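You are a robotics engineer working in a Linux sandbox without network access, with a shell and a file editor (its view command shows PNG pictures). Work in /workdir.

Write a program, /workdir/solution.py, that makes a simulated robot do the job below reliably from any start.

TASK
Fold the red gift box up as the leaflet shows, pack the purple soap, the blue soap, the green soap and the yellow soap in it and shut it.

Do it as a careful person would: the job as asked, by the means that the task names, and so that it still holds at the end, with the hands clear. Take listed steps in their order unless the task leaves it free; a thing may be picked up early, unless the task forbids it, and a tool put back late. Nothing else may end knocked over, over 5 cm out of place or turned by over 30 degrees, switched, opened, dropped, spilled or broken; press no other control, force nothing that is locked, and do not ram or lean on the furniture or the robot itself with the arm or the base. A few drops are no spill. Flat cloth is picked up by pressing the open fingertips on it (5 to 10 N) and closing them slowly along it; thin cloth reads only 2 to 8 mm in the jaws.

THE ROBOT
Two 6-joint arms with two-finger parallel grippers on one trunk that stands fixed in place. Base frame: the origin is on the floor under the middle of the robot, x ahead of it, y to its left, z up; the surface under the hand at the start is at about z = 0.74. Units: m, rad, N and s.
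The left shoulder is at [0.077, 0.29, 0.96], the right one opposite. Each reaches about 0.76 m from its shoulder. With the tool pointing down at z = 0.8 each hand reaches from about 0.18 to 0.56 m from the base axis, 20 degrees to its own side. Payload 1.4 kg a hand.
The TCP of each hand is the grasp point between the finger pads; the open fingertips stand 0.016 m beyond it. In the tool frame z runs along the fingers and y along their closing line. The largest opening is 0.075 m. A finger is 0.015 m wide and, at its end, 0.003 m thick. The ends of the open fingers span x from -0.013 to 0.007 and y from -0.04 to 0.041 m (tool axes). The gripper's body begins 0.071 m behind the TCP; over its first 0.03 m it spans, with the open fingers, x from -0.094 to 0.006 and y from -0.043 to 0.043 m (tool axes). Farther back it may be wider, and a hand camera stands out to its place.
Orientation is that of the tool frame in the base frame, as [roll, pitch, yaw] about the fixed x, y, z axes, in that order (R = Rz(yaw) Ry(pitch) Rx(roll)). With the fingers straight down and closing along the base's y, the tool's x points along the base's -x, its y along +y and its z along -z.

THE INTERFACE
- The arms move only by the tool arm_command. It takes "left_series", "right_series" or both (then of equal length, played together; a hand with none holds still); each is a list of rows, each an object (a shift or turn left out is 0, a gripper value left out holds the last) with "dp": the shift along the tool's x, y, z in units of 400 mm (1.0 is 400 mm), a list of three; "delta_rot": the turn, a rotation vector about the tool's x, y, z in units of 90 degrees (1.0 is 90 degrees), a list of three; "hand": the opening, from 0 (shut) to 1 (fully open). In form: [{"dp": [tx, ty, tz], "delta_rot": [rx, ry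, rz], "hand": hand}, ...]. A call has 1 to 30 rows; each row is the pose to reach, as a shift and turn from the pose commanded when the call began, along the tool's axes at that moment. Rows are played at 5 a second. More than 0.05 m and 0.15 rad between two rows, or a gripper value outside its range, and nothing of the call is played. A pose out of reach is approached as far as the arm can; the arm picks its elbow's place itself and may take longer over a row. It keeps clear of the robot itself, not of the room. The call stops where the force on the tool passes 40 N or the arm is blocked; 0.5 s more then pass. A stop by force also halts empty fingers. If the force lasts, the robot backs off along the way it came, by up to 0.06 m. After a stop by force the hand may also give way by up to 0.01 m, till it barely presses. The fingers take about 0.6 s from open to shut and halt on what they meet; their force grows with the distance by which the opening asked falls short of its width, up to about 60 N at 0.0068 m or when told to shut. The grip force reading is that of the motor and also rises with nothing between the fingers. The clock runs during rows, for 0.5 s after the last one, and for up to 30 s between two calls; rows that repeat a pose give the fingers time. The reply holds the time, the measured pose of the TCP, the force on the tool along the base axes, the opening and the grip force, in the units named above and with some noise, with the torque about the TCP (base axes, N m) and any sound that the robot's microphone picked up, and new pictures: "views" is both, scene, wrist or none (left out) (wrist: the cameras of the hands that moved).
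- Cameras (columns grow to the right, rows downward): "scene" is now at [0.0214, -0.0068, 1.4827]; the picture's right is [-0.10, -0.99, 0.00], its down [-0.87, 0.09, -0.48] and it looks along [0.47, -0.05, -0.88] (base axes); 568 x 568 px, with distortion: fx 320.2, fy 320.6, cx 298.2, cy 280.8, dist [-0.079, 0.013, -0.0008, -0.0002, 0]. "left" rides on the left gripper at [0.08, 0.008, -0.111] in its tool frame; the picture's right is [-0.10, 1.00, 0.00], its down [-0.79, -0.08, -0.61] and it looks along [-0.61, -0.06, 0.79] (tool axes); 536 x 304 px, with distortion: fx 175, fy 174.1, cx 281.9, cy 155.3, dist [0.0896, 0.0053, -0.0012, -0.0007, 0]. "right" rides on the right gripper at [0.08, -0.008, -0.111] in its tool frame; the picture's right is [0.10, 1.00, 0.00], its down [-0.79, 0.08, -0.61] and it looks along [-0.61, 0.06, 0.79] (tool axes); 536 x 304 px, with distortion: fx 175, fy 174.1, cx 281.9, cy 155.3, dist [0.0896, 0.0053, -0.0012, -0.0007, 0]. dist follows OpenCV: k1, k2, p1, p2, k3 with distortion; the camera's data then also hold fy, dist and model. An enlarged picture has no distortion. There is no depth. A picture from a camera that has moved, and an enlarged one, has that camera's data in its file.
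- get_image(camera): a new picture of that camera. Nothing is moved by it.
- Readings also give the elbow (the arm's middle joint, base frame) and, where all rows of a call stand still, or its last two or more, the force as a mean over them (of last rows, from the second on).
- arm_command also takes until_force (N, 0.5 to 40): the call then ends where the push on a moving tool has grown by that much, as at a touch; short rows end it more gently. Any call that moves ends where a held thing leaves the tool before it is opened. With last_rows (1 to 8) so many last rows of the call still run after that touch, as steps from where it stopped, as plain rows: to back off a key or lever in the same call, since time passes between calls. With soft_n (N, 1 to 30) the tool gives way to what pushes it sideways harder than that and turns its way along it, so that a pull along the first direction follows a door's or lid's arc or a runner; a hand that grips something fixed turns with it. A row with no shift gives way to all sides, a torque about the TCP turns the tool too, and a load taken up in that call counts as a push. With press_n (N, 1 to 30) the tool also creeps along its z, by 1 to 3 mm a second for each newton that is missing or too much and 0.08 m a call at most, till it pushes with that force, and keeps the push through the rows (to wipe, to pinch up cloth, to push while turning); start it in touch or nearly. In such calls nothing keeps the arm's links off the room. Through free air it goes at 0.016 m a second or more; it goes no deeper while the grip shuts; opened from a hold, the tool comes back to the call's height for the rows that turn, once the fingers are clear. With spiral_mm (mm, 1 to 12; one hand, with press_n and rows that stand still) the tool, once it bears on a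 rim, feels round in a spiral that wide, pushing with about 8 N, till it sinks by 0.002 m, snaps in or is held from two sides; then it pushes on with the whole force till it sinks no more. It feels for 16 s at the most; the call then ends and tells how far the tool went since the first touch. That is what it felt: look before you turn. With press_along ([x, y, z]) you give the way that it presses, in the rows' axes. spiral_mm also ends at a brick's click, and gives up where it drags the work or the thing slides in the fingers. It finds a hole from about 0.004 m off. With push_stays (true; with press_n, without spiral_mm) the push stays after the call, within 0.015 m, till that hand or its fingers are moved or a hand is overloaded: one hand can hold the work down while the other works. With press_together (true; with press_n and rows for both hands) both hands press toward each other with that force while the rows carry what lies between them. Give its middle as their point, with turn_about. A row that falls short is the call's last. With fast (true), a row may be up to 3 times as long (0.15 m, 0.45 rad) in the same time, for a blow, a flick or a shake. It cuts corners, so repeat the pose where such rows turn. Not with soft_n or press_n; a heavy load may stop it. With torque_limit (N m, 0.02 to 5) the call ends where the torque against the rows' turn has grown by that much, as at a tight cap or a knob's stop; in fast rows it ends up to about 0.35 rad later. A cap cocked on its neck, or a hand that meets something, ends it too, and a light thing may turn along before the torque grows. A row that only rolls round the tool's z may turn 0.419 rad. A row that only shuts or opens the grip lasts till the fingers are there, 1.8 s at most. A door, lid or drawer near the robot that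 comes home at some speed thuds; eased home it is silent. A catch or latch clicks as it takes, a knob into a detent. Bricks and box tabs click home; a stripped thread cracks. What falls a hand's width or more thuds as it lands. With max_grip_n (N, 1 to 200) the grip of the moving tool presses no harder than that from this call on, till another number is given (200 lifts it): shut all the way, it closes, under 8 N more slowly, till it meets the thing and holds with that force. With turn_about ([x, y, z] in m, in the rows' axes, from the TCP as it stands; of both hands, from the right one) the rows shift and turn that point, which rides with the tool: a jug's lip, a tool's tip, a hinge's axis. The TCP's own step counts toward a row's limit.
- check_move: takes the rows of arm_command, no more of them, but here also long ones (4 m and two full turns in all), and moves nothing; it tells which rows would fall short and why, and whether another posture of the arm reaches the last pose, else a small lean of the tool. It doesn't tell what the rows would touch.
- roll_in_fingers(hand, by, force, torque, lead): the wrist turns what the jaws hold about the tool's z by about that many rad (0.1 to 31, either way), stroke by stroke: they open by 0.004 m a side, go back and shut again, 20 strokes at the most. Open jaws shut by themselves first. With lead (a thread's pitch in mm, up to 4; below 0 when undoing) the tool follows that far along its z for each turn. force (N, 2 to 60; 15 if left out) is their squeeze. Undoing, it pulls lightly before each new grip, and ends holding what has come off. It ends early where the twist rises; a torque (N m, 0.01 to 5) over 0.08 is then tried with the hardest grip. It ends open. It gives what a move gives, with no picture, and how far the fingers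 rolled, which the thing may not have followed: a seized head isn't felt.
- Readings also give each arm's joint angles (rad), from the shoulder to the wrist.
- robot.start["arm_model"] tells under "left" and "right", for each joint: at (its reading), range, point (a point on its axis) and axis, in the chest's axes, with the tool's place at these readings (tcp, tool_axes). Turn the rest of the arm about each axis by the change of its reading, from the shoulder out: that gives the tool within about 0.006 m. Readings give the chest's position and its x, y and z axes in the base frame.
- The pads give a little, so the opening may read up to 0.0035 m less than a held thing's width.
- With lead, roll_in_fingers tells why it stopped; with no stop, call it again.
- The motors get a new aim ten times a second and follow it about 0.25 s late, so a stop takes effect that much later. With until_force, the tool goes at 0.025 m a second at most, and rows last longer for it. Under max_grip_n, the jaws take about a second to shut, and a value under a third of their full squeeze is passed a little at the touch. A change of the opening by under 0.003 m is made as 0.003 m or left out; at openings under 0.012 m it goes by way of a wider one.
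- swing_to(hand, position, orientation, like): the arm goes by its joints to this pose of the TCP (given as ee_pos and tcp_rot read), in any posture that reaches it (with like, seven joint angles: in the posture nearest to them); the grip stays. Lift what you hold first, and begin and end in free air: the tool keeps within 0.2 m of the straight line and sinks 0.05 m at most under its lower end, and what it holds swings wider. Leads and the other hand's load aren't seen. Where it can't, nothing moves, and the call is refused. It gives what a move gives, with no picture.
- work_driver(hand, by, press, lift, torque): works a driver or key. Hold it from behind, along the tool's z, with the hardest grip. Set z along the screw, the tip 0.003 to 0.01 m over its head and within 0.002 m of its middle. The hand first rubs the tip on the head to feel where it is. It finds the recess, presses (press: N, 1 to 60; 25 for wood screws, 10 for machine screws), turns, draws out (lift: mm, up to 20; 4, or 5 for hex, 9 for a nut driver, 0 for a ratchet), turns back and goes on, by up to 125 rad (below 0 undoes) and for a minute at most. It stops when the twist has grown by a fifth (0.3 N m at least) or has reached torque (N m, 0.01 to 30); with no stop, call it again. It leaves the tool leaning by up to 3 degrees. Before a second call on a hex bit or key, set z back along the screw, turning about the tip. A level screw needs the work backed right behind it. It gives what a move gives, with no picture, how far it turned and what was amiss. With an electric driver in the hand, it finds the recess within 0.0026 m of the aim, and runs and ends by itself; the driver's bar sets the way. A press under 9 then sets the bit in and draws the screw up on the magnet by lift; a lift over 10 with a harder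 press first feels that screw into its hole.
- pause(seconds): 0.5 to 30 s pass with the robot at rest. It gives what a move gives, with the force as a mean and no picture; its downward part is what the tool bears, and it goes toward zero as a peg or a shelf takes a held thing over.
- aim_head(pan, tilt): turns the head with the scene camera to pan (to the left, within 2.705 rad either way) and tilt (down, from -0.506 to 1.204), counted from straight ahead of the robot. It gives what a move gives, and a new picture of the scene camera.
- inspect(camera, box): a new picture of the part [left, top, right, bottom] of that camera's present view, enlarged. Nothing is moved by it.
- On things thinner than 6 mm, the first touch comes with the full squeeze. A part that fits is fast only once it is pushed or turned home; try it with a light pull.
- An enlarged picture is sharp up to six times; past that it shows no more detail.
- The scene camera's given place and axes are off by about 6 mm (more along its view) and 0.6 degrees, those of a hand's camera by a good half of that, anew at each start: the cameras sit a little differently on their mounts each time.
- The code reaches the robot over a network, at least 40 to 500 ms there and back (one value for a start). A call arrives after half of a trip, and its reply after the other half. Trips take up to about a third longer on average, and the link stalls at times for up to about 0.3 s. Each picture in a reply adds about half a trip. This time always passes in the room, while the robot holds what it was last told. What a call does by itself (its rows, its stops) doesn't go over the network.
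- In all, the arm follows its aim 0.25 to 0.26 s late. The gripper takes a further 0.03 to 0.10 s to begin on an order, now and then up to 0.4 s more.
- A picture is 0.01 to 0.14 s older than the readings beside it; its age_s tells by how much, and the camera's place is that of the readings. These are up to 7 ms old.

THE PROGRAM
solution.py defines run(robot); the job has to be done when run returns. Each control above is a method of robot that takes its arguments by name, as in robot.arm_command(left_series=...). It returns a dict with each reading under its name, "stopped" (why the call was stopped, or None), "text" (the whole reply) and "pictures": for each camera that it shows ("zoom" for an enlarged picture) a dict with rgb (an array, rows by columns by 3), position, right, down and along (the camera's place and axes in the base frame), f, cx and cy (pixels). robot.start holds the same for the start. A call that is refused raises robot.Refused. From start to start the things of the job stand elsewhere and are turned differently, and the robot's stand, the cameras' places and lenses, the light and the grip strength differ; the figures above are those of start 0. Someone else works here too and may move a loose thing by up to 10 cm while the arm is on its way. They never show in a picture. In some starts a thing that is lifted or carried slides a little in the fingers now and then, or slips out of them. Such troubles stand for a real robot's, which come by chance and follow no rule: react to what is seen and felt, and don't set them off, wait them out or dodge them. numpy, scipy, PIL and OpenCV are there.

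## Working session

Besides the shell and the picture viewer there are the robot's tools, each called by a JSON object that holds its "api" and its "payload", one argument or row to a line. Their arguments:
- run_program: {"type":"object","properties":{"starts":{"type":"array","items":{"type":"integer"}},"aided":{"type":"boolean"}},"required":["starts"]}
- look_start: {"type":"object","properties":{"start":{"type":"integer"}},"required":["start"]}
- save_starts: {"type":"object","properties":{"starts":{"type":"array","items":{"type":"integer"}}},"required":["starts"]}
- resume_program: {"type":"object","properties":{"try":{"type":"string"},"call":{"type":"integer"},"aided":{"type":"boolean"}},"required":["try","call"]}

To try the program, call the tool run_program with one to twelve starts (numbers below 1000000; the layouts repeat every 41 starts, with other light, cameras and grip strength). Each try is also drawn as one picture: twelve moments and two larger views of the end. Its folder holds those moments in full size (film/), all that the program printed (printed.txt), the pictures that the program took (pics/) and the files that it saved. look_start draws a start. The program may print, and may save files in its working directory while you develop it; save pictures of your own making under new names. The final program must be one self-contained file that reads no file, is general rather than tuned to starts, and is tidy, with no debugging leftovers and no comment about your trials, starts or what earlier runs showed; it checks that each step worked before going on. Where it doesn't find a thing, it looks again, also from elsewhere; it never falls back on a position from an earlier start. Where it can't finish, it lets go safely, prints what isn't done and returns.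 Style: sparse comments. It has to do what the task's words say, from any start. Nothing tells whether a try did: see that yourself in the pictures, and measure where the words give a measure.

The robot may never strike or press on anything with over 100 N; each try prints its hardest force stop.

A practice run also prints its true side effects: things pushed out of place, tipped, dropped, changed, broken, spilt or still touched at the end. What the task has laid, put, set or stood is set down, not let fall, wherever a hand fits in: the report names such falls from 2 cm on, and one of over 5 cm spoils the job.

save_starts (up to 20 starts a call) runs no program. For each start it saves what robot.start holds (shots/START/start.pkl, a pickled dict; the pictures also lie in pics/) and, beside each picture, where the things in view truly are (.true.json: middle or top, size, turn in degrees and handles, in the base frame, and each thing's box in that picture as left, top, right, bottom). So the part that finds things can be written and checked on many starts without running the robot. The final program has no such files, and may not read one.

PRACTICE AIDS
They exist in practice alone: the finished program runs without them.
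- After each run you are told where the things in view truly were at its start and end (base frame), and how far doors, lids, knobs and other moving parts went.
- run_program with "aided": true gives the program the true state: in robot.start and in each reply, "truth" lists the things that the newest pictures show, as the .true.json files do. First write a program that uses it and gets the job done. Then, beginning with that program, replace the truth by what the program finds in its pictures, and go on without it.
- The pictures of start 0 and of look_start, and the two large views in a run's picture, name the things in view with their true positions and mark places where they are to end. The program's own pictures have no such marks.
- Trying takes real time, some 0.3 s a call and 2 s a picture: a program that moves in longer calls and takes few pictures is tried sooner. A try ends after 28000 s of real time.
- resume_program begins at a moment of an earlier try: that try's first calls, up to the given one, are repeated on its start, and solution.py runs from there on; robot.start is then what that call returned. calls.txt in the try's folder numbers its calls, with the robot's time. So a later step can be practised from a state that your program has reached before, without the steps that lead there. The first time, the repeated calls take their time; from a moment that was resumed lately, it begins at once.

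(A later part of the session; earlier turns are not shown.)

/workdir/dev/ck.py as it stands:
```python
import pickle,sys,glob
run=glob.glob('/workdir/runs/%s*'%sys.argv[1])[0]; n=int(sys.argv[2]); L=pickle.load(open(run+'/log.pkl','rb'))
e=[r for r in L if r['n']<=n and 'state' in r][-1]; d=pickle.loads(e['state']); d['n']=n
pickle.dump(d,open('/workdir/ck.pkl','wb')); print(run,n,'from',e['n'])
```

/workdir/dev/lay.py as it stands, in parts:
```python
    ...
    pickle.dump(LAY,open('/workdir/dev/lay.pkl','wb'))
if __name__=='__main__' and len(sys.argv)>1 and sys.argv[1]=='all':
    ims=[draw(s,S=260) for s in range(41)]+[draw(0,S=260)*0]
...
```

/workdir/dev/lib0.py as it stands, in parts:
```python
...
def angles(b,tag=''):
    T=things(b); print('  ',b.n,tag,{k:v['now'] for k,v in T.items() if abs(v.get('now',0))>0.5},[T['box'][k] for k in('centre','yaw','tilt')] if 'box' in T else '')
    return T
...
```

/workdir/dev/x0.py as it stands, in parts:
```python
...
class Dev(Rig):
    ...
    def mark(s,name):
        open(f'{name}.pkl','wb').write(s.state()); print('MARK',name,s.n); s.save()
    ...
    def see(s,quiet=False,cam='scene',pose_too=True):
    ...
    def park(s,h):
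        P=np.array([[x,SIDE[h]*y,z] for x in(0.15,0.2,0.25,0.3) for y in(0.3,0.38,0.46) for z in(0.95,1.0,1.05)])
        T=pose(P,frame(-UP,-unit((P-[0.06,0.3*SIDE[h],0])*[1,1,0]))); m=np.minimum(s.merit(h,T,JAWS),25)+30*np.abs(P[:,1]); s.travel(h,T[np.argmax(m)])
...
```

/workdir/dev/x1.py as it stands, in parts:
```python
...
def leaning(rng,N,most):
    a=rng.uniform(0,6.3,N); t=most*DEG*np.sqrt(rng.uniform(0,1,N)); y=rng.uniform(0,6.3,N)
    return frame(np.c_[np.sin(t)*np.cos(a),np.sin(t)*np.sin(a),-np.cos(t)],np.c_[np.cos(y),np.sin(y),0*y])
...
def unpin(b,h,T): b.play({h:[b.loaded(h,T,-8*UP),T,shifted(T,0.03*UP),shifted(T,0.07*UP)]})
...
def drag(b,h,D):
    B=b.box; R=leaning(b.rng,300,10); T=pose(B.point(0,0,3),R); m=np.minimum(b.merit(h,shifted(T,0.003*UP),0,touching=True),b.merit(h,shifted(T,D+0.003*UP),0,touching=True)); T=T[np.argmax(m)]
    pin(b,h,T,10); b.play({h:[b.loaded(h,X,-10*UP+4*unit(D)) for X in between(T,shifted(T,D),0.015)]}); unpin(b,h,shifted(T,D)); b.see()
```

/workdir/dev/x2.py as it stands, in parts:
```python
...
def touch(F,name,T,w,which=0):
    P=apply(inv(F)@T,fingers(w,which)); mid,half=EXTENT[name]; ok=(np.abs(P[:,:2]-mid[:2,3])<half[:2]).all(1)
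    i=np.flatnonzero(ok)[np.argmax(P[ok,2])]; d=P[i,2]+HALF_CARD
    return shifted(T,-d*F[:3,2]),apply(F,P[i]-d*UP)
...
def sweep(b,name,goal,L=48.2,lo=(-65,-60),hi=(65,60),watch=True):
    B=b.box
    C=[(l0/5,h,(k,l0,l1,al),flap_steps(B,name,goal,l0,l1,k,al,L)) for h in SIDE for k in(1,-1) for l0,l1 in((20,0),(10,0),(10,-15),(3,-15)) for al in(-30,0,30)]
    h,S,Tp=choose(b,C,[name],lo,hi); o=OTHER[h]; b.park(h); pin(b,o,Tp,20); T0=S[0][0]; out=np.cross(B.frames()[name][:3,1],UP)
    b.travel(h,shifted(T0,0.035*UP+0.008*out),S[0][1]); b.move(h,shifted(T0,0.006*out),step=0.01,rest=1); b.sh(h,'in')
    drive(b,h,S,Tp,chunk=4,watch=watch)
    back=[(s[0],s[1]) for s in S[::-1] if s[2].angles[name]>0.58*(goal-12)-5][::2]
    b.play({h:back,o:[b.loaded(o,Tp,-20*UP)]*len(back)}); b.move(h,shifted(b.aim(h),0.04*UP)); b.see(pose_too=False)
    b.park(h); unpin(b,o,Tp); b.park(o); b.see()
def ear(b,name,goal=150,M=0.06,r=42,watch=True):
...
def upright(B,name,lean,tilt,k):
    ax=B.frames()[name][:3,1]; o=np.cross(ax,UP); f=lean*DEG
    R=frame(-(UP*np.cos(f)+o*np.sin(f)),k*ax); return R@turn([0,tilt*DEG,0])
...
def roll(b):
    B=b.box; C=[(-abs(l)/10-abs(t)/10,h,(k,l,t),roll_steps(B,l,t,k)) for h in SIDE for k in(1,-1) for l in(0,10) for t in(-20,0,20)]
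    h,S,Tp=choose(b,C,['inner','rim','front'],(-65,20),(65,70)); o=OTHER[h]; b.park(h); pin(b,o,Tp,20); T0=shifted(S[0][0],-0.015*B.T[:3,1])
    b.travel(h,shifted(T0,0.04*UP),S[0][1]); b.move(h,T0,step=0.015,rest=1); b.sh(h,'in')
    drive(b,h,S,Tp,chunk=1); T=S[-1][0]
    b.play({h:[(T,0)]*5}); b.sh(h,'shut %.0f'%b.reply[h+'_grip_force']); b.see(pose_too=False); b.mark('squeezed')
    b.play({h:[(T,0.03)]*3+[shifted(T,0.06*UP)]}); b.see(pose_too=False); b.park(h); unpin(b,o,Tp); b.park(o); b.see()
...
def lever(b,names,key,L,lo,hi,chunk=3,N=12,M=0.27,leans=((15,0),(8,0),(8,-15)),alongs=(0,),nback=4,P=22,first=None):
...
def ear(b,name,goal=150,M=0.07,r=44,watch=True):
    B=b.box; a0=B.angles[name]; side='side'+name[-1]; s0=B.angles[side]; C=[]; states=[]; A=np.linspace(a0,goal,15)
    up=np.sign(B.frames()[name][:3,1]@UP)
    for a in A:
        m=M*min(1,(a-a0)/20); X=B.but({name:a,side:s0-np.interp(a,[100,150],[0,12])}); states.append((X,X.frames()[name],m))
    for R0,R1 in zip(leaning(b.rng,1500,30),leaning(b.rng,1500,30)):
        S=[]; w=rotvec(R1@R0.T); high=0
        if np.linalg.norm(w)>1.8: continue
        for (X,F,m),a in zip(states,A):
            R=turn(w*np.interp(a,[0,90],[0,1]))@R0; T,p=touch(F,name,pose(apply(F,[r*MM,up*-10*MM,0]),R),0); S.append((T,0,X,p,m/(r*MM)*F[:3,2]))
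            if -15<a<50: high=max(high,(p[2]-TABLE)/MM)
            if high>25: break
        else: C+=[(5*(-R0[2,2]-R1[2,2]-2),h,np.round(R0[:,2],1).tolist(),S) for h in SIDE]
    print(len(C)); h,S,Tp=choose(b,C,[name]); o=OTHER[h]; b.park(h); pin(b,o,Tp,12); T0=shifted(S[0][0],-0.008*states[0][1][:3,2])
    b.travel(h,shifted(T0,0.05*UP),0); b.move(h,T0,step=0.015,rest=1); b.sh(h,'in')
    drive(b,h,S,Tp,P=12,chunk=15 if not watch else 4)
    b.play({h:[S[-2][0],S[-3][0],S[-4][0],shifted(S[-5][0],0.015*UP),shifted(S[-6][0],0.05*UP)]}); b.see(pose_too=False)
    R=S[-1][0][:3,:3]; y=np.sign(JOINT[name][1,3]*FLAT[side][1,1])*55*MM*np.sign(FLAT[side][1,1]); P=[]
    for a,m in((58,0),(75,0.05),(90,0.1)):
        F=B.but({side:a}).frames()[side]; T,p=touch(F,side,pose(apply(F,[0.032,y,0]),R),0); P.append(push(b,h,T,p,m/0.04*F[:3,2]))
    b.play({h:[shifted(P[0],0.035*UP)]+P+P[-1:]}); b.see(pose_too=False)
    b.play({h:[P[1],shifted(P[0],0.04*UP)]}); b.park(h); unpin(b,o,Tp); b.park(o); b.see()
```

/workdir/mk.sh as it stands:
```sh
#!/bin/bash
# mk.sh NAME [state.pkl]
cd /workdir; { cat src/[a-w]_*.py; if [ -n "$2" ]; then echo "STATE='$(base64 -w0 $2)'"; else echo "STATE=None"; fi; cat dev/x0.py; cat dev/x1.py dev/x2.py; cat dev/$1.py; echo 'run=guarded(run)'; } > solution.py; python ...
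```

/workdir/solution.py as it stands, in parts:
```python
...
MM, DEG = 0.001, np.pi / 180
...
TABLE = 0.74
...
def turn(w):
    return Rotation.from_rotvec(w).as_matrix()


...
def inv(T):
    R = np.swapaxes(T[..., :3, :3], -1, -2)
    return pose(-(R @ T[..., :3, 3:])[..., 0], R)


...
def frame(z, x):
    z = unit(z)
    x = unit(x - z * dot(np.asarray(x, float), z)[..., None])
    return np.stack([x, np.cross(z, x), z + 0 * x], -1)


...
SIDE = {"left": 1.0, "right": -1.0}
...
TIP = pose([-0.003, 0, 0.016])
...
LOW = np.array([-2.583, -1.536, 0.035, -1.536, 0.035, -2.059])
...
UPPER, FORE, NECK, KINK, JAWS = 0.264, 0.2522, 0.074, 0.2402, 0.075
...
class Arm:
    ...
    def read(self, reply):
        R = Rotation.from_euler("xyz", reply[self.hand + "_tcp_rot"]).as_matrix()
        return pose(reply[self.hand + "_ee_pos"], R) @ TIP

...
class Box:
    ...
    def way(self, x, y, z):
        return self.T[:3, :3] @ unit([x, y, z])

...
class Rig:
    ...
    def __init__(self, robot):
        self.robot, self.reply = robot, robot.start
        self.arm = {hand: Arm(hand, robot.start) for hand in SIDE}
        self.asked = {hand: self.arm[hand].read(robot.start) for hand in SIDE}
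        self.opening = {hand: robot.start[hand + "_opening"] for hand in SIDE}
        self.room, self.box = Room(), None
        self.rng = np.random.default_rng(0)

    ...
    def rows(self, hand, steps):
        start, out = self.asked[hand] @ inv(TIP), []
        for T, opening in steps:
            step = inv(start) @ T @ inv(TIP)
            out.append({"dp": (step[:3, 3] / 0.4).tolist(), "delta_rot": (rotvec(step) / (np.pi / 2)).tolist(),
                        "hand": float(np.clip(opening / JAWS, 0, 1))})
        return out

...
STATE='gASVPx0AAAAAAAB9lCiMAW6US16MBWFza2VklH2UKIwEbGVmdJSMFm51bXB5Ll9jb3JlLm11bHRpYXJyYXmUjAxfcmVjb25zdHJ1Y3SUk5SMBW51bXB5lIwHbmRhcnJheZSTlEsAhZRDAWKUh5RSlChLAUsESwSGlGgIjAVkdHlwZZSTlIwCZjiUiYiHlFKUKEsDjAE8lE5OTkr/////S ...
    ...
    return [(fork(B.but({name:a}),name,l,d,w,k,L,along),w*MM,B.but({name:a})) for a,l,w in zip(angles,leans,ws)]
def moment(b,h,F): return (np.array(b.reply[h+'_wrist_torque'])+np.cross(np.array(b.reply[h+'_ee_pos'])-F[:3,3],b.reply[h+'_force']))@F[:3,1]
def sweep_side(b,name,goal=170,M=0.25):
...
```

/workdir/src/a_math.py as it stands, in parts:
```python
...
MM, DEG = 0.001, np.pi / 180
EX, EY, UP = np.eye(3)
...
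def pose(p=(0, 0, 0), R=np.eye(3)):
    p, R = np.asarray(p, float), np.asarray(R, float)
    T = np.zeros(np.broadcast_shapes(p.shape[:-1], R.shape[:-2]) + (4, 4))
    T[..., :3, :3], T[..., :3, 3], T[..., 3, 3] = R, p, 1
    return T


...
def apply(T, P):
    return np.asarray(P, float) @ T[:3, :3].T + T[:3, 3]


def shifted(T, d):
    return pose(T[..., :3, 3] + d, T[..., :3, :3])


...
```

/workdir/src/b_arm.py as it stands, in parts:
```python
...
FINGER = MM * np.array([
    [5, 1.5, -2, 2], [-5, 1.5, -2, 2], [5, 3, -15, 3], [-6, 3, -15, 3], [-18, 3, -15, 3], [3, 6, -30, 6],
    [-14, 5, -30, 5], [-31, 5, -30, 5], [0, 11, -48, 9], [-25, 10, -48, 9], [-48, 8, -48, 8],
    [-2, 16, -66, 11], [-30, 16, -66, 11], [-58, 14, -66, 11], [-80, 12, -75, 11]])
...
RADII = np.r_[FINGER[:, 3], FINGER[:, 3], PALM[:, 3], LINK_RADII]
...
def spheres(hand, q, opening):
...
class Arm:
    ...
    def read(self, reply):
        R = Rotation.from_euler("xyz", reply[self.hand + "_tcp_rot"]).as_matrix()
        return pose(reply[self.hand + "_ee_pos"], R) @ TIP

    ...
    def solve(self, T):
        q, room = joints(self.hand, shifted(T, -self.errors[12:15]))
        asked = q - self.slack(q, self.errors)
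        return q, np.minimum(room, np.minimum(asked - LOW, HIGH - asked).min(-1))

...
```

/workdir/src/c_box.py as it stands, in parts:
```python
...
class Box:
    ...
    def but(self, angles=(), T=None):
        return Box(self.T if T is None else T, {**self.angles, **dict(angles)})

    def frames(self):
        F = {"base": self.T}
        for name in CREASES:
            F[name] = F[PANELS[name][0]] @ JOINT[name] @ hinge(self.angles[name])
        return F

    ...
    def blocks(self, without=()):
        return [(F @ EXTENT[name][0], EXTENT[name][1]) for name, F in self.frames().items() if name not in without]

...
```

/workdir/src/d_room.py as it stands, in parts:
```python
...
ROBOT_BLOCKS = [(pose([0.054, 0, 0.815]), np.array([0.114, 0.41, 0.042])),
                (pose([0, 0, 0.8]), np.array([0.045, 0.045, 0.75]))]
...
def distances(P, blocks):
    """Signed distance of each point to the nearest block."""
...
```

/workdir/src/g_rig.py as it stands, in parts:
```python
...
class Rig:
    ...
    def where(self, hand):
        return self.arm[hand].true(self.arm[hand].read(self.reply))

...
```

```bash
cd /workdir; python - <<'E'
s=open('dev/x2.py').read()
i=s.rindex("    R=S[-1][0][:3,:3]; y=np.sign"); j=s.rindex("b.park(h); unpin(b,o,Tp); b.park(o); b.see()")
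s=s[:i]+"    "+s[j:]
s=s.replace("if -15<a<50: high","if -15<a<50 or a>125: high").replace("leaning(b.rng,1500,30),leaning(b.rng,1500,30)","leaning(b.rng,4000,30),leaning(b.rng,4000,30)").replace("side:s0-np.interp(a,[100,150],[0,12])","side:s0").replace("np.interp(a,[0,90],[0,1])","np.interp(a,[0,130],[0,1])").replace("np.linalg.norm(w)>1.8","np.linalg.norm(w)>2.4")
s+='''
def front(b):
    def key(B): return [(0,0,0),(1,1,1),(2,2,2),(4,4,4),(8,8,7),(12,13,10),(18,20,12),(27,26,12),(40,30,11),(55,30,10),(70,30,9),(84,30,9)]
    lever(b,['front','rim','inner'],key,44.6,(-25,20),(25,70),N=8,M=0.14,nback=4)
def roll_steps(B,lean,tilt,k,along=0,r=34):
    S=[]; a0=B.angles['front']; r0=B.angles['rim']; i0=B.angles['inner']
    key=[(a0,r0,i0,60),((a0+88)/2,r0+4,i0+2,60),(89,r0+8,7,60),(90,50,12,60),(90,72,14,60),(90,88,16,54),(90,90,32,45),(90,90,48,35),(90,90,62,26),(90,90,76,17),(90,90,90,9)]
    for n,(a,c,d,w) in enumerate(key):
        X=B.but({'front':a,'rim':c,'inner':d}); F=X.frames()['inner']; R=upright(B,'front',lean*np.interp(c+d,[90,160],[1,0]),tilt,k)
        sg=np.sign(R[:,1]@B.T[:3,1]); T=pose(apply(F,[r*MM,along*MM,0])-sg*R[:,1]*w*MM/2,R); T,p=touch(F,'inner',T,w*MM,sg)
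        f=np.interp(n,[0,2,3,5],[0,2,4,6])*F[:3,2]*(n<8)-UP*3*(n>=8)
        S.append((T,w*MM,X,p,f))
    return S
'''
open('dev/x2.py','w').write(s)
E
cat > dev/p10.py <<'E'
def run(robot):
    b=Dev(robot); b.park('left'); unpin(b,'right',shifted(b.where('right'),0.003*UP)); b.park('right'); b.see()
    for name in('front ear-',): ear(b,name,145,watch=False); b.mark(name[6:])
    front(b); b.mark('front')
    if b.box.angles['front']>25: roll(b); b.mark('rolled')
E
python dev/ck.py 041 109; ./mk.sh p10 ck.pkl
```

```text
/workdir/runs/041_start26 109 from 109
```

{"api": "resume_program", "payload": {
  "try": "041_start26",
  "call": 109,
  "aided": true
}}

```text
start 26: the program ran to its end; ended at 231 s after 4 calls; force stops 0; side effects: none; picture: runs/042_start26/film.png
truly, at the start (base frame, m): red gift box middle [0.345, 0.168, 0.741], turned 169.0 degrees; soap middle [0.288, 0.456, 0.75], turned -57.0 degrees; red gift box inside top [0.345, 0.166, 0.743], turned 169.0 degrees; soap middle [0.395, 0.471, 0.75], turned 144.0 degrees; soap middle [0.395, 0.575, 0.75], turned -58.0 degrees; soap middle [0.527, 0.494, 0.75], turned -169.0 degrees; red gift box back wall middle [0.325, 0.059, 0.741], turned to -0.0 degrees (shut 90.0, open 0.0); red gift box lid middle [0.305, -0.045, 0.741], turned to 0.0 degrees (shut 90.0, open 0.0); red gift box right back ear middle [0.211, 0.081, 0.741], turned to 0.0 degrees (shut 90.0, open 0.0); red gift box right lid wing middle [0.201, -0.028, 0.741], turned to 0.0 degrees (shut 90.0, open 0.0); red gift box left lid wing middle [0.408, -0.068, 0.741], turned to 0.0 degrees (shut 90.0, open 0.0); red gift box lid flap middle [0.286, -0.144, 0.741], turned to 0.0 degrees (shut 90.0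, open 0.0); red gift box right side middle [0.231, 0.189, 0.741], turned to 0.0 degrees (shut 90.0, open 0.0); red gift box left back ear middle [0.438, 0.038, 0.741], turned to 0.0 degrees (shut 90.0, open 0.0); red gift box left side middle [0.459, 0.146, 0.741], turned to 0.0 degrees (shut 90.0, open 0.0); red gift box front wall middle [0.366, 0.276, 0.741], turned to -0.0 degrees (shut 90.0, open 0.0)
truly, at the end (base frame, m): red gift box middle [0.387, 0.055, 0.741], turned 168.0 degrees; soap middle [0.288, 0.456, 0.75], turned -57.0 degrees; red gift box inside top [0.386, 0.054, 0.743], turned 168.0 degrees; soap middle [0.395, 0.471, 0.75], turned 144.0 degrees; soap middle [0.395, 0.575, 0.75], turned -58.0 degrees; soap middle [0.527, 0.494, 0.75], turned -169.0 degrees; red gift box lid flap middle [0.319, -0.255, 0.742], turned to 0.0 degrees (shut 90.0, open 0.0); red gift box inner wall middle [0.422, 0.217, 0.742], turned to -0.0 degrees (shut 90.0, open 0.0); red gift box right front ear middle [0.344, 0.157, 0.766], turned to 76.0 degrees (shut 90.0, open 0.0); red gift box wall top middle [0.416, 0.19, 0.742], turned to -0.0 degrees (shut 90.0, open 0.0); red gift box right lid wing middle [0.237, -0.137, 0.742], turned to 0.0 degrees (shut 90.0, open 0.0); red gift box lid middle [0.341, -0.156, 0.742], turned to -0.1 degrees (shut 90.0, open 0.0); red gift box front wall middle [0.41, 0.163, 0.742], turned to 0.1 degrees (shut 90.0, open 0.0); red gift box left lid wing middle [0.443, -0.182, 0.742], turned to 0.0 degrees (shut 90.0, open 0.0); red gift box right side middle [0.297, 0.075, 0.766], turned to 88.5 degrees (shut 90.0, open 0.0)
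truly, parts that move: red gift box back wall turns from 90 (shut) to 0 (open) degrees: -0 at the start, -0 to 0.1 on the way, 0 at the end; red gift box lid turns from 90 (shut) to 0 (open) degrees: 0 at the start, -0.1 to 0 on the way, -0.1 at the end; red gift box right back ear turns from 90 (shut) to 0 (open) degrees: 0 at the start, -39.6 to 0 on the way, -39.6 at the end; red gift box right lid wing turns from 90 (shut) to 0 (open) degrees: 0 at the start, 0 to 0 on the way, 0 at the end; red gift box left lid wing turns from 90 (shut) to 0 (open) degrees: 0 at the start, 0 to 0 on the way, 0 at the end; red gift box lid flap turns from 90 (shut) to 0 (open) degrees: 0 at the start, 0 to 0 on the way, 0 at the end; red gift box right side turns from 90 (shut) to 0 (open) degrees: 0 at the start, 0 to 88.6 on the way, 88.5 at the end; red gift box left back ear turns from 90 (shut) to 0 (open) degrees: 0 at the start, -32.9 to 0 on the way, -32.9 at the end
       113 side+ 88 fe+ 76 be+ -40 side- 85 fe- -33 be- -33 [[0.387, 0.055, 0.741], 168.0, 0] 
38
[(np.float64(-33.1), np.float64(17.0), 'left', [-0.4, -0.2, -0.9]), (np.float64(-35.4), np.float64(21.2), 'left', [-0.2, 0.0, -1.0]), (np.float64(-39.6), np.float64(18.0), 'left', [-0.3, -0.2, -0.9])]
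FAILED no plan
```

```bash
cd /workdir; python - <<'E'
s=open('dev/x2.py').read()
i=s.rindex("    for R0,R1 in zip(leaning"); j=s.rindex("    print(len(C))")
s=s[:i]+'''    for lo,hi,lean,L in[(lo,hi,lean,L) for lo in(-20,0,20) for hi in(60,100,130) for lean in(4,8) for L in[(0,0),(1,0),(-1,0),(0,1),(0,-1)]]:
        S=[]; high=[]
        for (X,F,m),a in zip(states,A):
            n=B.but({name:np.clip(a,lo,hi)}).frames()[name][:3,2]; z=-UP+np.tan(lean*DEG)*F[:3,2]+0.2*B.T[:3,:2]@L
            T,p=touch(F,name,pose(apply(F,[r*MM,up*-10*MM,0]),frame(z,n)),0); S.append((T,0,X,p,m/(r*MM)*F[:3,2])); high.append((p[2]-TABLE)/MM)
        high=np.array(high)
        if high[(A>-10)&(A<50)].max()<30: C+=[(-high[-2:].mean()/5,h,(lo,hi,lean,L),S) for h in SIDE]
'''+s[j:]
open('dev/x2.py','w').write(s)
E
./mk.sh p10 ck.pkl; cat > dev/dry.py <<'E'
# dry run: plan only, with a perfect fake robot
import sys,re
src=open('/workdir/solution.py').read(); G={'__name__':'x'}; exec(compile(src,'solution.py','exec'),G); globals().update(G)
class Fake:
    class Refused(Exception): pass
    def __init__(s):
        d=pickle.loads(base64.b64decode(STATE)); s.T={h:d['asked'][h]@inv(TIP) for h in SIDE}; s.o=dict(d['opening']); s.start=s.reply()
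    def reply(s):
        r=dict(stopped=None,text='',truth=[],pictures={c:dict(position=[0,0,0],right=[1,0,0],down=[0,1,0],along=[0,0,1]) for c in('scene','left','right')})
        for h in SIDE: r.update({h+'_ee_pos':s.T[h][:3,3],h+'_tcp_rot':Rotation.from_matrix(s.T[h][:3,:3]).as_euler('xyz'),h+'_opening':s.o[h],h+'_force':np.zeros(3),h+'_grip_force':0,h+'_wrist_torque':np.zeros(3)})
        return r
    def arm_command(s,**k):
        for h in SIDE:
            if h+'_series' in k:
                r=k[h+'_series'][-1]; s.T[h]=s.T[h]@pose(np.array(r['dp'])*0.4,turn(np.array(r['delta_rot'])*np.pi/2)); s.o[h]=r['hand']*JAWS
        return s.reply()
    def __getattr__(s,n): return lambda **k:s.reply()
import os; os.makedirs('/tmp/dry',exist_ok=True); os.chdir('/tmp/dry'); run(Fake())
E
time python dev/dry.py | grep -v "^      "
```

```text
  ! 110 
  ! 111 
  ! 112 
42
[(np.float64(-20.6), np.float64(18.7), 'left', (-20, 130, 8, (0, 0))), (np.float64(-23.5), np.float64(19.6), 'left', (-20, 100, 8, (0, 0))), (np.float64(-26.7), np.float64(17.1), 'left', (-20, 60, 8, (0, 0)))]
FAILED no plan
real	0m4.175s
user	0m4.211s
sys	0m0.164s
```

```bash
cd /workdir; cat >> dev/x2.py <<'E'
def why(b,h,T,w,X,without):
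    q,room=b.arm[h].solve(T); P=spheres(h,q,w); R=b.room; d=lambda bl:((distances(P,bl)-RADII)*1000)
    hand=d(X.blocks(without)); hand[np.flatnonzero(np.tile(FINGER[:,2]>-0.02,2))]=99
    return 'room %.0f leaf %.0f plate %.0f box %.0f'%(room*80,d(R.leaflet).min()-15,d(ROBOT_BLOCKS)[:-4].min()-6,hand.min())+' q '+str(q.round(1))
E
sed -i 's/    if out\[0\]\[0\]<0: raise Failed(.no plan.)/    if out[0][0]<0:\n        for s in out[0][5][::2]: print(why(b,out[0][3],s[0],s[1],s[2],without))\n        raise Failed("no plan")/' dev/x2.py; sed -i "s/stopped=None,text=''/stopped=None,text='clock'/" dev/dry.py; ./mk.sh p10 ck.pkl; python dev/dry.py | grep -v "^      "
```

```text
42
[(np.float64(-20.6), np.float64(18.7), 'left', (-20, 130, 8, (0, 0))), (np.float64(-23.5), np.float64(19.6), 'left', (-20, 100, 8, (0, 0))), (np.float64(-26.7), np.float64(17.1), 'left', (-20, 60, 8, (0, 0)))]
room -17 leaf -19 plate 146 box 17 q [ 0.4  1.5  0.2  1.5  1.6 -0.2]
room -7 leaf -26 plate 151 box 29 q [ 0.3  1.5  0.2  1.6  1.6 -0. ]
room 8 leaf -21 plate 174 box 35 q [0.2 1.3 0.7 1.3 1.5 0.3]
room 31 leaf 4 plate 180 box 36 q [0.2 1.  1.1 1.1 1.5 0.8]
room 52 leaf 37 plate 184 box 38 q [0.2 0.9 1.4 0.9 1.4 1.2]
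room 28 leaf 72 plate 187 box 38 q [0.2 0.7 1.7 0.7 1.4 1.7]
room -14 leaf 89 plate 188 box 38 q [0.3 0.7 1.8 0.6 1.5 2.2]
room -34 leaf 83 plate 187 box 31 q [0.4 0.6 1.9 0.5 1.5 2.4]
FAILED no plan
```

```bash
cd /workdir; cat > dev/p10.py <<'E'
def run(robot):
    b=Dev(robot); b.park('left'); unpin(b,'right',shifted(b.where('right'),0.003*UP)); b.park('right'); b.see()
    D=np.array([-0.055,0,0]); drag(b,'left',D); b.park('left')
    if not b.truth: b.box.T=shifted(b.box.T,0.9*D)
    for name in('front ear-',): ear(b,name,145,watch=False); b.mark(name[6:])
    front(b); b.mark('front')
    if b.box.angles['front']>25: roll(b); b.mark('rolled')
E
./mk.sh p10 ck.pkl; python dev/dry.py | grep -v "^      " | cut -c1-200
```

```text
115 pin l [-5.  -2.8 -4.9] e [ 0.  0. -0.] [ 0.  0. -0.] F [0. 0. 0.] o 0.0
42
[(np.float64(-3.6), np.float64(20.4), 'left', (-20, 100, 8, (0, 0))), (np.float64(-6.8), np.float64(19.2), 'left', (-20, 60, 8, (0, 0))), (np.float64(-18.8), np.float64(20.1), 'left', (-20, 130, 4, (1
room 13 leaf 3 plate 170 box 22 q [ 0.4  1.2  0.8  1.3  1.6 -0.2]
room 23 leaf 7 plate 174 box 29 q [ 0.3  1.1  1.   1.2  1.6 -0. ]
room 38 leaf 20 plate 179 box 35 q [0.3 1.  1.2 1.1 1.5 0.4]
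room 51 leaf 46 plate 179 box 36 q [0.2 0.9 1.5 0.9 1.5 0.8]
room 64 leaf 79 plate 182 box 38 q [0.2 0.7 1.7 0.7 1.4 1.2]
room 25 leaf 114 plate 177 box 38 q [0.3 0.6 1.9 0.6 1.4 1.7]
room 12 leaf 132 plate 168 box 38 q [0.3 0.6 2.  0.5 1.5 1.9]
room 6 leaf 133 plate 170 box 34 q [0.4 0.6 2.  0.4 1.5 1.9]
FAILED no plan
```

```bash
cd /workdir; sed -i 's/for hi in(60,100,130)/for hi in(60,80,100,130)/; s/for lo in(-20,0,20)/for lo in(-33,-20,0,20)/' dev/x2.py; sed -i 's/D=np.array(\[-0.055,0,0\])/D=np.array([-0.065,0,0])/' dev/p10.py; ./mk.sh p10 ck.pkl; python dev/dry.py | grep -v "^      " | cut -c1-200 | grep -v "e \["
```

```text
80
[(np.float64(5.1), np.float64(16.7), 'left', (-33, 80, 8, (0, 0))), (np.float64(4.9), np.float64(17.6), 'left', (-33, 60, 8, (0, 0))), (np.float64(1.1), np.float64(15.4), 'left', (-20, 80, 8, (0, 0)))
MARK ear- 132
[(18.0, np.float64(21.0), 'left', (1, 15, 0, 0, 0))]
MARK front 150
```

{"api": "resume_program", "payload": {
  "try": "041_start26",
  "call": 109,
  "aided": true
}}

```text
start 26: the program ran to its end; ended at 311 s after 41 calls; force stops 0; side effects: none; picture: runs/043_start26/film.png
truly, at the start (base frame, m): red gift box middle [0.345, 0.168, 0.741], turned 169.0 degrees; soap middle [0.288, 0.456, 0.75], turned -57.0 degrees; red gift box inside top [0.345, 0.166, 0.743], turned 169.0 degrees; soap middle [0.395, 0.471, 0.75], turned 144.0 degrees; soap middle [0.395, 0.575, 0.75], turned -58.0 degrees; soap middle [0.527, 0.494, 0.75], turned -169.0 degrees; red gift box back wall middle [0.325, 0.059, 0.741], turned to -0.0 degrees (shut 90.0, open 0.0); red gift box lid middle [0.305, -0.045, 0.741], turned to 0.0 degrees (shut 90.0, open 0.0); red gift box right back ear middle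 [0.211, 0.081, 0.741], turned to 0.0 degrees (shut 90.0, open 0.0); red gift box right lid wing middle [0.201, -0.028, 0.741], turned to 0.0 degrees (shut 90.0, open 0.0); red gift box left lid wing middle [0.408, -0.068, 0.741], turned to 0.0 degrees (shut 90.0, open 0.0); red gift box lid flap middle [0.286, -0.144, 0.741], turned to 0.0 degrees (shut 90.0, open 0.0); red gift box right side middle [0.231, 0.189, 0.741], turned to 0.0 degrees (shut 90.0, open 0.0); red gift box left back ear middle [0.438, 0.038, 0.741], turned to 0.0 degrees (shut 90.0, open 0.0); red gift box left side middle [0.459, 0.146, 0.741], turned to 0.0 degrees (shut 90.0, open 0.0); red gift box front wall middle [0.366, 0.276, 0.741], turned to -0.0 degrees (shut 90.0, open 0.0)
truly, at the end (base frame, m): red gift box middle [0.326, 0.057, 0.741], turned 170.0 degrees; soap middle [0.288, 0.456, 0.75], turned -57.0 degrees; red gift box inside top [0.326, 0.056, 0.743], turned 170.0 degrees; soap middle [0.395, 0.471, 0.75], turned 144.0 degrees; soap middle [0.395, 0.575, 0.75], turned -58.0 degrees; soap middle [0.527, 0.494, 0.75], turned -169.0 degrees; red gift box lid flap middle [0.272, -0.255, 0.742], turned to 0.0 degrees (shut 90.0, open 0.0); red gift box inner wall middle [0.354, 0.22, 0.747], turned to -0.3 degrees (shut 90.0, open 0.0); red gift box wall top middle [0.35, 0.194, 0.742], turned to 9.5 degrees (shut 90.0, open 0.0); red gift box right front ear middle [0.279, 0.157, 0.766], turned to 75.9 degrees (shut 90.0, open 0.0); red gift box front wall middle [0.345, 0.167, 0.742], turned to 0.2 degrees (shut 90.0, open 0.0); red gift box lid middle [0.289, -0.156, 0.742], turned to -0.2 degrees (shut 90.0, open 0.0); red gift box right lid wing middle [0.185, -0.141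, 0.742], turned to 0.0 degrees (shut 90.0, open 0.0); red gift box left lid wing middle [0.393, -0.177, 0.742], turned to 0.0 degrees (shut 90.0, open 0.0); red gift box left front ear middle [0.407, 0.134, 0.77], turned to 77.8 degrees (shut 90.0, open 0.0); red gift box right side middle [0.235, 0.073, 0.766], turned to 88.1 degrees (shut 90.0, open 0.0)
truly, parts that move: red gift box back wall turns from 90 (shut) to 0 (open) degrees: -0 at the start, -0 to 0.2 on the way, 0.1 at the end; red gift box lid turns from 90 (shut) to 0 (open) degrees: 0 at the start, -0.2 to 0 on the way, -0.2 at the end; red gift box right back ear turns from 90 (shut) to 0 (open) degrees: 0 at the start, -39.6 to 0 on the way, -39.5 at the end; red gift box right lid wing turns from 90 (shut) to 0 (open) degrees: 0 at the start, 0 to 0 on the way, 0 at the end; red gift box left lid wing turns from 90 (shut) to 0 (open) degrees: 0 at the start, 0 to 0 on the way, 0 at the end; red gift box lid flap turns from 90 (shut) to 0 (open) degrees: 0 at the start, 0 to 0 on the way, 0 at the end; red gift box right side turns from 90 (shut) to 0 (open) degrees: 0 at the start, 0 to 88.5 on the way, 88.1 at the end; red gift box left back ear turns from 90 (shut) to 0 (open) degrees: 0 at the start, -32.9 to 0 on the way, -32.8 at the end
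       113 side+ 88 fe+ 76 be+ -40 side- 85 fe- -33 be- -33 [[0.387, 0.055, 0.741], 168.0, 0] 
115 pin l [-4.5  1.3  0.5] e [ 5. -1.  7.] [-0. -1. -0.] F [3. 0. 9.] o 0.0
       118 side+ 88 fe+ 76 be+ -40 side- 84 fe- -33 be- -33 [[0.326, 0.057, 0.741], 170.0, 0] 
80
[(np.float64(5.1), np.float64(17.7), 'left', (-33, 80, 8, (0, 0))), (np.float64(4.8), np.float64(17.7), 'left', (-33, 60, 8, (0, 0))), (np.float64(4.0), np.float64(15.3), 'left', (-20, 80, 8, (0, 0)))]
122 pin r [13.7 63.1  0.2] e [  0. -12.   7.] [-3. -0. -0.] F [-1. -1. 12.] o 0.0
124 in l [-131.9 -110.4   14. ] e [-2.  1.  2.] [ 0. -0.  0.] F [ 2. -1.  0.] o 0.0
125 14 l [-64.6 -50.4  20.9] e [ 3. -1. -0.] [-0. -0. -0.] F [ 4. -1.  1.] o 0.0
       126 side+ 88 fe+ 76 be+ -40 side- 81 fe- 147 be- -33 [[0.326, 0.057, 0.741], 170.0, 0] 
       128 side+ 88 fe+ 76 be+ -40 side- 81 fe- 78 be- -33 [[0.326, 0.057, 0.741], 170.0, 0] 
       132 side+ 88 fe+ 76 be+ -40 side- 81 fe- 78 be- -33 [[0.326, 0.057, 0.741], 170.0, 0] 
MARK ear- 132
[(18.0, np.float64(21.0), 'left', (1, 15, 0, 0, 0))]
135 pin r [17.8 79.2 -1.8] e [ -3. -25.  13.] [-6. -1. -0.] F [ 1. -0. 21.] o 0.0
137 in l [  -2.5 -168.1    5.1] e [-1.  1.  3.] [ 0. -0.  0.] F [-1. -0.  6.] o 50.0
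138 8 l [  -1.5 -151.5   48.5] e [ -2. -18.  -5.] [-5.  1. -1.] F [ 0. -6. -0.] o 42.8
       139 front 15 rim 13 inner 11 side+ 88 fe+ 76 be+ -40 side- 81 fe- 78 be- -33 [[0.326, 0.057, 0.741], 170.0, 0] 
140 2 l [ -2.1 -86.2  82.5] e [ 0. -0. -0.] [-0.  0. -0.] F [ 1.  1. -1.] o 29.9
       141 rim 10 side+ 88 fe+ 76 be+ -40 side- 81 fe- 78 be- -33 [[0.326, 0.057, 0.741], 170.0, 0] 
142 4 l [ -3.1 -47.8  83.9] e [ 1. -2.  2.] [ 0.  0. -0.] F [ 3. -2.  0.] o 29.9
       143 rim 10 side+ 88 fe+ 76 be+ -40 side- 81 fe- 78 be- -33 [[0.326, 0.057, 0.741], 170.0, 0] 
       146 rim 10 side+ 88 fe+ 76 be+ -40 side- 81 fe- 78 be- -33 [[0.326, 0.057, 0.741], 170.0, 0] 
       150 rim 10 side+ 88 fe+ 76 be+ -40 side- 81 fe- 78 be- -33 [[0.326, 0.057, 0.741], 170.0, 0] 
MARK front 150
```

```bash
cd /workdir; cut -c1-170 runs/043_start26/printed.txt | head -48
```

```text
       113 side+ 88 fe+ 76 be+ -40 side- 85 fe- -33 be- -33 [[0.387, 0.055, 0.741], 168.0, 0] 
115 pin l [-4.5  1.3  0.5] e [ 5. -1.  7.] [-0. -1. -0.] F [3. 0. 9.] o 0.0
       118 side+ 88 fe+ 76 be+ -40 side- 84 fe- -33 be- -33 [[0.326, 0.057, 0.741], 170.0, 0] 
80
[(np.float64(5.1), np.float64(17.7), 'left', (-33, 80, 8, (0, 0))), (np.float64(4.8), np.float64(17.7), 'left', (-33, 60, 8, (0, 0))), (np.float64(4.0), np.float64(15.3),
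122 pin r [13.7 63.1  0.2] e [  0. -12.   7.] [-3. -0. -0.] F [-1. -1. 12.] o 0.0
124 in l [-131.9 -110.4   14. ] e [-2.  1.  2.] [ 0. -0.  0.] F [ 2. -1.  0.] o 0.0
125 14 l [-64.6 -50.4  20.9] e [ 3. -1. -0.] [-0. -0. -0.] F [ 4. -1.  1.] o 0.0
       126 side+ 88 fe+ 76 be+ -40 side- 81 fe- 147 be- -33 [[0.326, 0.057, 0.741], 170.0, 0] 
       128 side+ 88 fe+ 76 be+ -40 side- 81 fe- 78 be- -33 [[0.326, 0.057, 0.741], 170.0, 0] 
       132 side+ 88 fe+ 76 be+ -40 side- 81 fe- 78 be- -33 [[0.326, 0.057, 0.741], 170.0, 0] 
MARK ear- 132
[(18.0, np.float64(21.0), 'left', (1, 15, 0, 0, 0))]
135 pin r [17.8 79.2 -1.8] e [ -3. -25.  13.] [-6. -1. -0.] F [ 1. -0. 21.] o 0.0
137 in l [  -2.5 -168.1    5.1] e [-1.  1.  3.] [ 0. -0.  0.] F [-1. -0.  6.] o 50.0
138 8 l [  -1.5 -151.5   48.5] e [ -2. -18.  -5.] [-5.  1. -1.] F [ 0. -6. -0.] o 42.8
       139 front 15 rim 13 inner 11 side+ 88 fe+ 76 be+ -40 side- 81 fe- 78 be- -33 [[0.326, 0.057, 0.741], 170.0, 0] 
140 2 l [ -2.1 -86.2  82.5] e [ 0. -0. -0.] [-0.  0. -0.] F [ 1.  1. -1.] o 29.9
       141 rim 10 side+ 88 fe+ 76 be+ -40 side- 81 fe- 78 be- -33 [[0.326, 0.057, 0.741], 170.0, 0] 
142 4 l [ -3.1 -47.8  83.9] e [ 1. -2.  2.] [ 0.  0. -0.] F [ 3. -2.  0.] o 29.9
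       143 rim 10 side+ 88 fe+ 76 be+ -40 side- 81 fe- 78 be- -33 [[0.326, 0.057, 0.741], 170.0, 0] 
       146 rim 10 side+ 88 fe+ 76 be+ -40 side- 81 fe- 78 be- -33 [[0.326, 0.057, 0.741], 170.0, 0] 
       150 rim 10 side+ 88 fe+ 76 be+ -40 side- 81 fe- 78 be- -33 [[0.326, 0.057, 0.741], 170.0, 0] 
MARK front 150
```

```bash
cd /workdir; cat >> dev/x2.py <<'E'
def front(b):
    def key(B):
        K=np.array([(0,0,0),(1,1,1),(2,2,2),(4,4,4),(8,8,7),(12,13,10),(18,20,12),(27,26,12),(40,32,11),(55,36,10),(70,38,10),(82,38,10)],float); K0=np.array([B.angles[n] for n in('front','rim','inner')])
        return [tuple(k) for k in K+K0*np.linspace(1,0,len(K))[:,None]]
    lever(b,['front','rim','inner'],key,44.6,(-25,20),(25,70),N=8,M=0.14,nback=4,first=9)
E
cat > dev/p10.py <<'E'
def run(robot):
    b=Dev(robot)
    front(b); b.mark('front')
    if b.box.angles['front']>25: roll(b); b.mark('rolled')
E
python dev/ck.py 043 150; ./mk.sh p10 ck.pkl
```

```text
/workdir/runs/043_start26 150 from 150
```

{"api": "resume_program", "payload": {
  "try": "043_start26",
  "call": 150,
  "aided": true
}}

```text
start 26: the program ran to its end; ended at 396 s after 53 calls; force stops 0; side effects: none; picture: runs/044_start26/film.png
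truly, at the start (base frame, m): red gift box middle [0.345, 0.168, 0.741], turned 169.0 degrees; soap middle [0.288, 0.456, 0.75], turned -57.0 degrees; red gift box inside top [0.345, 0.166, 0.743], turned 169.0 degrees; soap middle [0.395, 0.471, 0.75], turned 144.0 degrees; soap middle [0.395, 0.575, 0.75], turned -58.0 degrees; soap middle [0.527, 0.494, 0.75], turned -169.0 degrees; red gift box back wall middle [0.325, 0.059, 0.741], turned to -0.0 degrees (shut 90.0, open 0.0); red gift box lid middle [0.305, -0.045, 0.741], turned to 0.0 degrees (shut 90.0, open 0.0); red gift box right back ear middle [0.211, 0.081, 0.741], turned to 0.0 degrees (shut 90.0, open 0.0); red gift box right lid wing middle [0.201, -0.028, 0.741], turned to 0.0 degrees (shut 90.0, open 0.0); red gift box left lid wing middle [0.408, -0.068, 0.741], turned to 0.0 degrees (shut 90.0, open 0.0); red gift box lid flap middle [0.286, -0.144, 0.741], turned to 0.0 degrees (shut 90.0, open 0.0); red gift box right side middle [0.231, 0.189, 0.741], turned to 0.0 degrees (shut 90.0, open 0.0); red gift box left back ear middle [0.438, 0.038, 0.741], turned to 0.0 degrees (shut 90.0, open 0.0); red gift box left side middle [0.459, 0.146, 0.741], turned to 0.0 degrees (shut 90.0, open 0.0); red gift box front wall middle [0.366, 0.276, 0.741], turned to -0.0 degrees (shut 90.0, open 0.0)
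truly, at the end (base frame, m): red gift box middle [0.327, 0.059, 0.742], turned 170.0 degrees; soap middle [0.288, 0.456, 0.75], turned -57.0 degrees; red gift box inside top [0.326, 0.057, 0.743], turned 170.0 degrees; soap middle [0.395, 0.471, 0.75], turned 144.0 degrees; soap middle [0.395, 0.575, 0.75], turned -58.0 degrees; soap middle [0.527, 0.494, 0.75], turned -169.0 degrees; red gift box lid flap middle [0.272, -0.254, 0.742], turned to 0.0 degrees (shut 90.0, open 0.0); red gift box wall top middle [0.347, 0.173, 0.782], turned to 50.0 degrees (shut 90.0, open 0.0); red gift box right front ear middle [0.279, 0.154, 0.767], turned to 85.6 degrees (shut 90.0, open 0.0); red gift box inner wall middle [0.343, 0.15, 0.792], turned to 63.3 degrees (shut 90.0, open 0.0); red gift box front wall middle [0.344, 0.159, 0.76], turned to 51.1 degrees (shut 90.0, open 0.0); red gift box lid middle [0.29, -0.154, 0.741], turned to 0.0 degrees (shut 90.0, open 0.0); red gift box right lid wing middle [0.185, -0.139, 0.742], turned to 0.0 degrees (shut 90.0, open 0.0); red gift box left lid wing middle [0.393, -0.176, 0.742], turned to 0.0 degrees (shut 90.0, open 0.0); red gift box left front ear middle [0.405, 0.133, 0.768], turned to 83.2 degrees (shut 90.0, open 0.0); red gift box right side middle [0.236, 0.074, 0.766], turned to 87.9 degrees (shut 90.0, open 0.0)
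truly, parts that move: red gift box back wall turns from 90 (shut) to 0 (open) degrees: -0 at the start, -0 to 0.2 on the way, -0 at the end; red gift box lid turns from 90 (shut) to 0 (open) degrees: 0 at the start, -0.2 to 0 on the way, 0 at the end; red gift box right back ear turns from 90 (shut) to 0 (open) degrees: 0 at the start, -39.6 to 0 on the way, -39.5 at the end; red gift box right lid wing turns from 90 (shut) to 0 (open) degrees: 0 at the start, 0 to 0 on the way, 0 at the end; red gift box left lid wing turns from 90 (shut) to 0 (open) degrees: 0 at the start, 0 to 0 on the way, 0 at the end; red gift box lid flap turns from 90 (shut) to 0 (open) degrees: 0 at the start, 0 to 0 on the way, 0 at the end; red gift box right side turns from 90 (shut) to 0 (open) degrees: 0 at the start, 0 to 89.9 on the way, 87.9 at the end; red gift box left back ear turns from 90 (shut) to 0 (open) degrees: 0 at the start, -32.9 to 0 on the way, -32.7 at the end
[0.326, 0.057, 0.741], 170.0, 0] 
176 1 l [   0.8 -138.    85.1] e [ 1. -2. -0.] [-1.  0. -0.] F [-0. -1. -3.] o 60.2
       177 front 62 rim 32 inner 4 side+ 78 fe+ 82 be+ -40 side- 81 fe- 83 be- -33 [[0.326, 0.057, 0.741], 170.0, 0] 
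178 2 l [  1.2 -96.4  83.8] e [ 1. -5. -0.] [-1.  1. -0.] F [ 4. -2.  1.] o 60.0
       179 front 87 rim 38 inner 6 side+ 78 fe+ 90 be+ -40 side- 81 fe- 90 be- -33 [[0.326, 0.057, 0.741], 170.0, 0] 
180 3 l [  1.7 -83.1  73.7] e [-1. -3.  1.] [-1.  1. -0.] F [ 0. -3.  4.] o 60.0
       181 front 92 rim 47 inner 11 side+ 81 fe+ 98 be+ -40 side- 81 fe- 98 be- -33 [[0.326, 0.057, 0.741], 170.0, 0] 
182 4 l [  1.8 -78.4  58.6] e [-5.  1.  4.] [ 1.  1. -0.] F [-0. -1.  7.] o 60.2
       183 front 91 rim 51 inner 33 side+ 82 fe+ 98 be+ -40 side- 82 fe- 98 be- -33 [[0.326, 0.057, 0.741], 170.0, 0] 
184 5 l [  2.2 -77.   44.7] e [-7.  6.  3.] [2. 2. 0.] F [-0. -0.  5.] o 54.2
       185 front 91 rim 62 inner 47 side+ 86 fe+ 95 be+ -40 side- 86 fe- 95 be- -33 [[0.326, 0.057, 0.741], 170.0, 0] 
186 6 l [  2.1 -80.1  34.8] e [-8.  7.  4.] [2. 2. 0.] F [-1.  1.  5.] o 45.2
       187 front 87 rim 82 inner 47 side+ 88 fe+ 89 be+ -40 side- 88 fe- 89 be- -33 [[0.326, 0.058, 0.741], 170.0, 0] 
188 7 l [  2.  -82.3  26.5] e [-8.  9.  4.] [2. 2. 0.] F [-0.  0.  6.] o 35.4
       189 front 88 rim 87 inner 60 side+ 89 fe+ 89 be+ -40 side- 89 fe- 89 be- -33 [[0.326, 0.058, 0.741], 170.0, 0] 
190 8 l [  2.1 -77.2  21.5] e [-2. -1.  2.] [-0.  0.  0.] F [ 0. -1.  6.] o 23.5
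       191 front 89 rim 94 inner 58 side+ 90 fe+ 90 be+ -40 side- 90 fe- 90 be- -33 [[0.326, 0.058, 0.741], 170.0, 0] 
192 9 l [  2.3 -79.6  19.6] e [-2.  0.  4.] [1. 0. 1.] F [ 2. -0. 16.] o 18.9
       193 front 90 rim 86 inner 76 side+ 90 fe+ 90 be+ -40 side- 89 fe- 90 be- -33 [[0.326, 0.058, 0.741], 170.0, 0] 
194 10 l [  2.7 -81.9  19.2] e [-1.  2.  5.] [1. 0. 1.] F [ 4. -2. 24.] o 13.8
       195 front 90 rim 73 inner 97 side+ 90 fe+ 90 be+ -40 side- 89 fe- 90 be- -33 [[0.326, 0.058, 0.741], 170.0, 0] 
196 shut 55 l [  2.3 -84.6  19.2] e [ 2. -2.  4.] [-0. -0. -0.] F [ 2.  0. 21.] o 8.3
       197 front 90 rim 70 inner 110 side+ 90 fe+ 90 be+ -40 side- 88 fe- 90 be- -33 [[0.326, 0.058, 0.741], 170.0, 0] 
MARK squeezed 197
       199 front 90 rim 70 inner 109 side+ 90 fe+ 90 be+ -40 side- 88 fe- 90 be- -33 [[0.326, 0.058, 0.741], 170.0, 0] 
       203 front 51 rim 50 inner 63 side+ 88 fe+ 86 be+ -40 side- 88 fe- 83 be- -33 [[0.327, 0.059, 0.742], 170.0, 0] 
MARK rolled 203
```

```bash
cd /workdir; cut -c1-150 runs/044_start26/printed.txt | sed 's/be[+-] -[0-9]* //g' | head -30
```

```text
[(18.0, np.float64(19.2), 'left', (1, 15, 0, 0, 0))]
153 pin r [-17.9  67.1  -1.8] e [-16. -35.  17.] [-8.  2. -0.] F [ 1.  1. 23.] o 0.0
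155 in l [  -2.1 -166.1    5.4] e [-0.  0.  1.] [ 0. -0. -0.] F [-0. -1.  3.] o 50.0
156 8 l [  -0.8 -143.3   48. ] e [ -1. -13.  -4.] [-4.  1. -1.] F [-0. -4. -1.] o 40.6
       157 front 12 rim 30 inner 12 side+ 88 fe+ 76 side- 81 fe- 78 [[0.326, 0.057, 0.741], 170.0, 0] 
158 2 l [ -2.2 -89.7  77.5] e [ 0. -8. -2.] [-2.  1. -0.] F [-0. -4.  1.] o 30.4
       159 front 45 rim 54 inner 14 side+ 83 fe+ 80 side- 81 fe- 78 [[0.326, 0.057, 0.741], 170.0, 0] 
160 4 l [ -2.3 -48.1  76.7] e [ 1. -4. -0.] [-1.  0. -0.] F [ 3. -2.  2.] o 30.3
       161 front 77 rim 52 inner 11 side+ 81 fe+ 87 side- 81 fe- 87 [[0.326, 0.057, 0.741], 170.0, 0] 
       164 front 38 rim 27 inner 3 side+ 80 fe+ 76 side- 81 fe- 78 [[0.326, 0.057, 0.741], 170.0, 0] 
       168 front 38 rim 27 inner 3 side+ 80 fe+ 76 side- 81 fe- 78 [[0.326, 0.057, 0.741], 170.0, 0] 
MARK front 168
[(np.float64(7.5), np.float64(18.3), 'left', (1, 0, -20)), (np.float64(6.5), np.float64(20.5), 'left', (1, 10, -20)), (np.float64(1.8), np.float64(20.
171 pin r [15.9 61.2 -2.8] e [-16. -37.  19.] [-9.  2. -1.] F [ 0.  1. 20.] o 0.0
173 in l [  -1.2 -200.6   62.8] e [-1. -0.  1.] [-0. -0.  0.] F [-0.  0.  1.] o 60.2
174 0 l [  -0.  -184.8   62.6] e [-0.  0.  0.] [-0. -0. -0.] F [ 1. -1. -0.] o 60.2
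       175 front 38 rim 27 inner 3 side+ 80 fe+ 76 side- 81 fe- 78 [[0.326, 0.057, 0.741], 170.0, 0] 
176 1 l [   0.8 -138.    85.1] e [ 1. -2. -0.] [-1.  0. -0.] F [-0. -1. -3.] o 60.2
       177 front 62 rim 32 inner 4 side+ 78 fe+ 82 side- 81 fe- 83 [[0.326, 0.057, 0.741], 170.0, 0] 
178 2 l [  1.2 -96.4  83.8] e [ 1. -5. -0.] [-1.  1. -0.] F [ 4. -2.  1.] o 60.0
       179 front 87 rim 38 inner 6 side+ 78 fe+ 90 side- 81 fe- 90 [[0.326, 0.057, 0.741], 170.0, 0] 
180 3 l [  1.7 -83.1  73.7] e [-1. -3.  1.] [-1.  1. -0.] F [ 0. -3.  4.] o 60.0
       181 front 92 rim 47 inner 11 side+ 81 fe+ 98 side- 81 fe- 98 [[0.326, 0.057, 0.741], 170.0, 0] 
182 4 l [  1.8 -78.4  58.6] e [-5.  1.  4.] [ 1.  1. -0.] F [-0. -1.  7.] o 60.2
       183 front 91 rim 51 inner 33 side+ 82 fe+ 98 side- 82 fe- 98 [[0.326, 0.057, 0.741], 170.0, 0] 
184 5 l [  2.2 -77.   44.7] e [-7.  6.  3.] [2. 2. 0.] F [-0. -0.  5.] o 54.2
       185 front 91 rim 62 inner 47 side+ 86 fe+ 95 side- 86 fe- 95 [[0.326, 0.057, 0.741], 170.0, 0] 
186 6 l [  2.1 -80.1  34.8] e [-8.  7.  4.] [2. 2. 0.] F [-1.  1.  5.] o 45.2
       187 front 87 rim 82 inner 47 side+ 88 fe+ 89 side- 88 fe- 89 [[0.326, 0.058, 0.741], 170.0, 0] 
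188 7 l [  2.  -82.3  26.5] e [-8.  9.  4.] [2. 2. 0.] F [-0.  0.  6.] o 35.4
```

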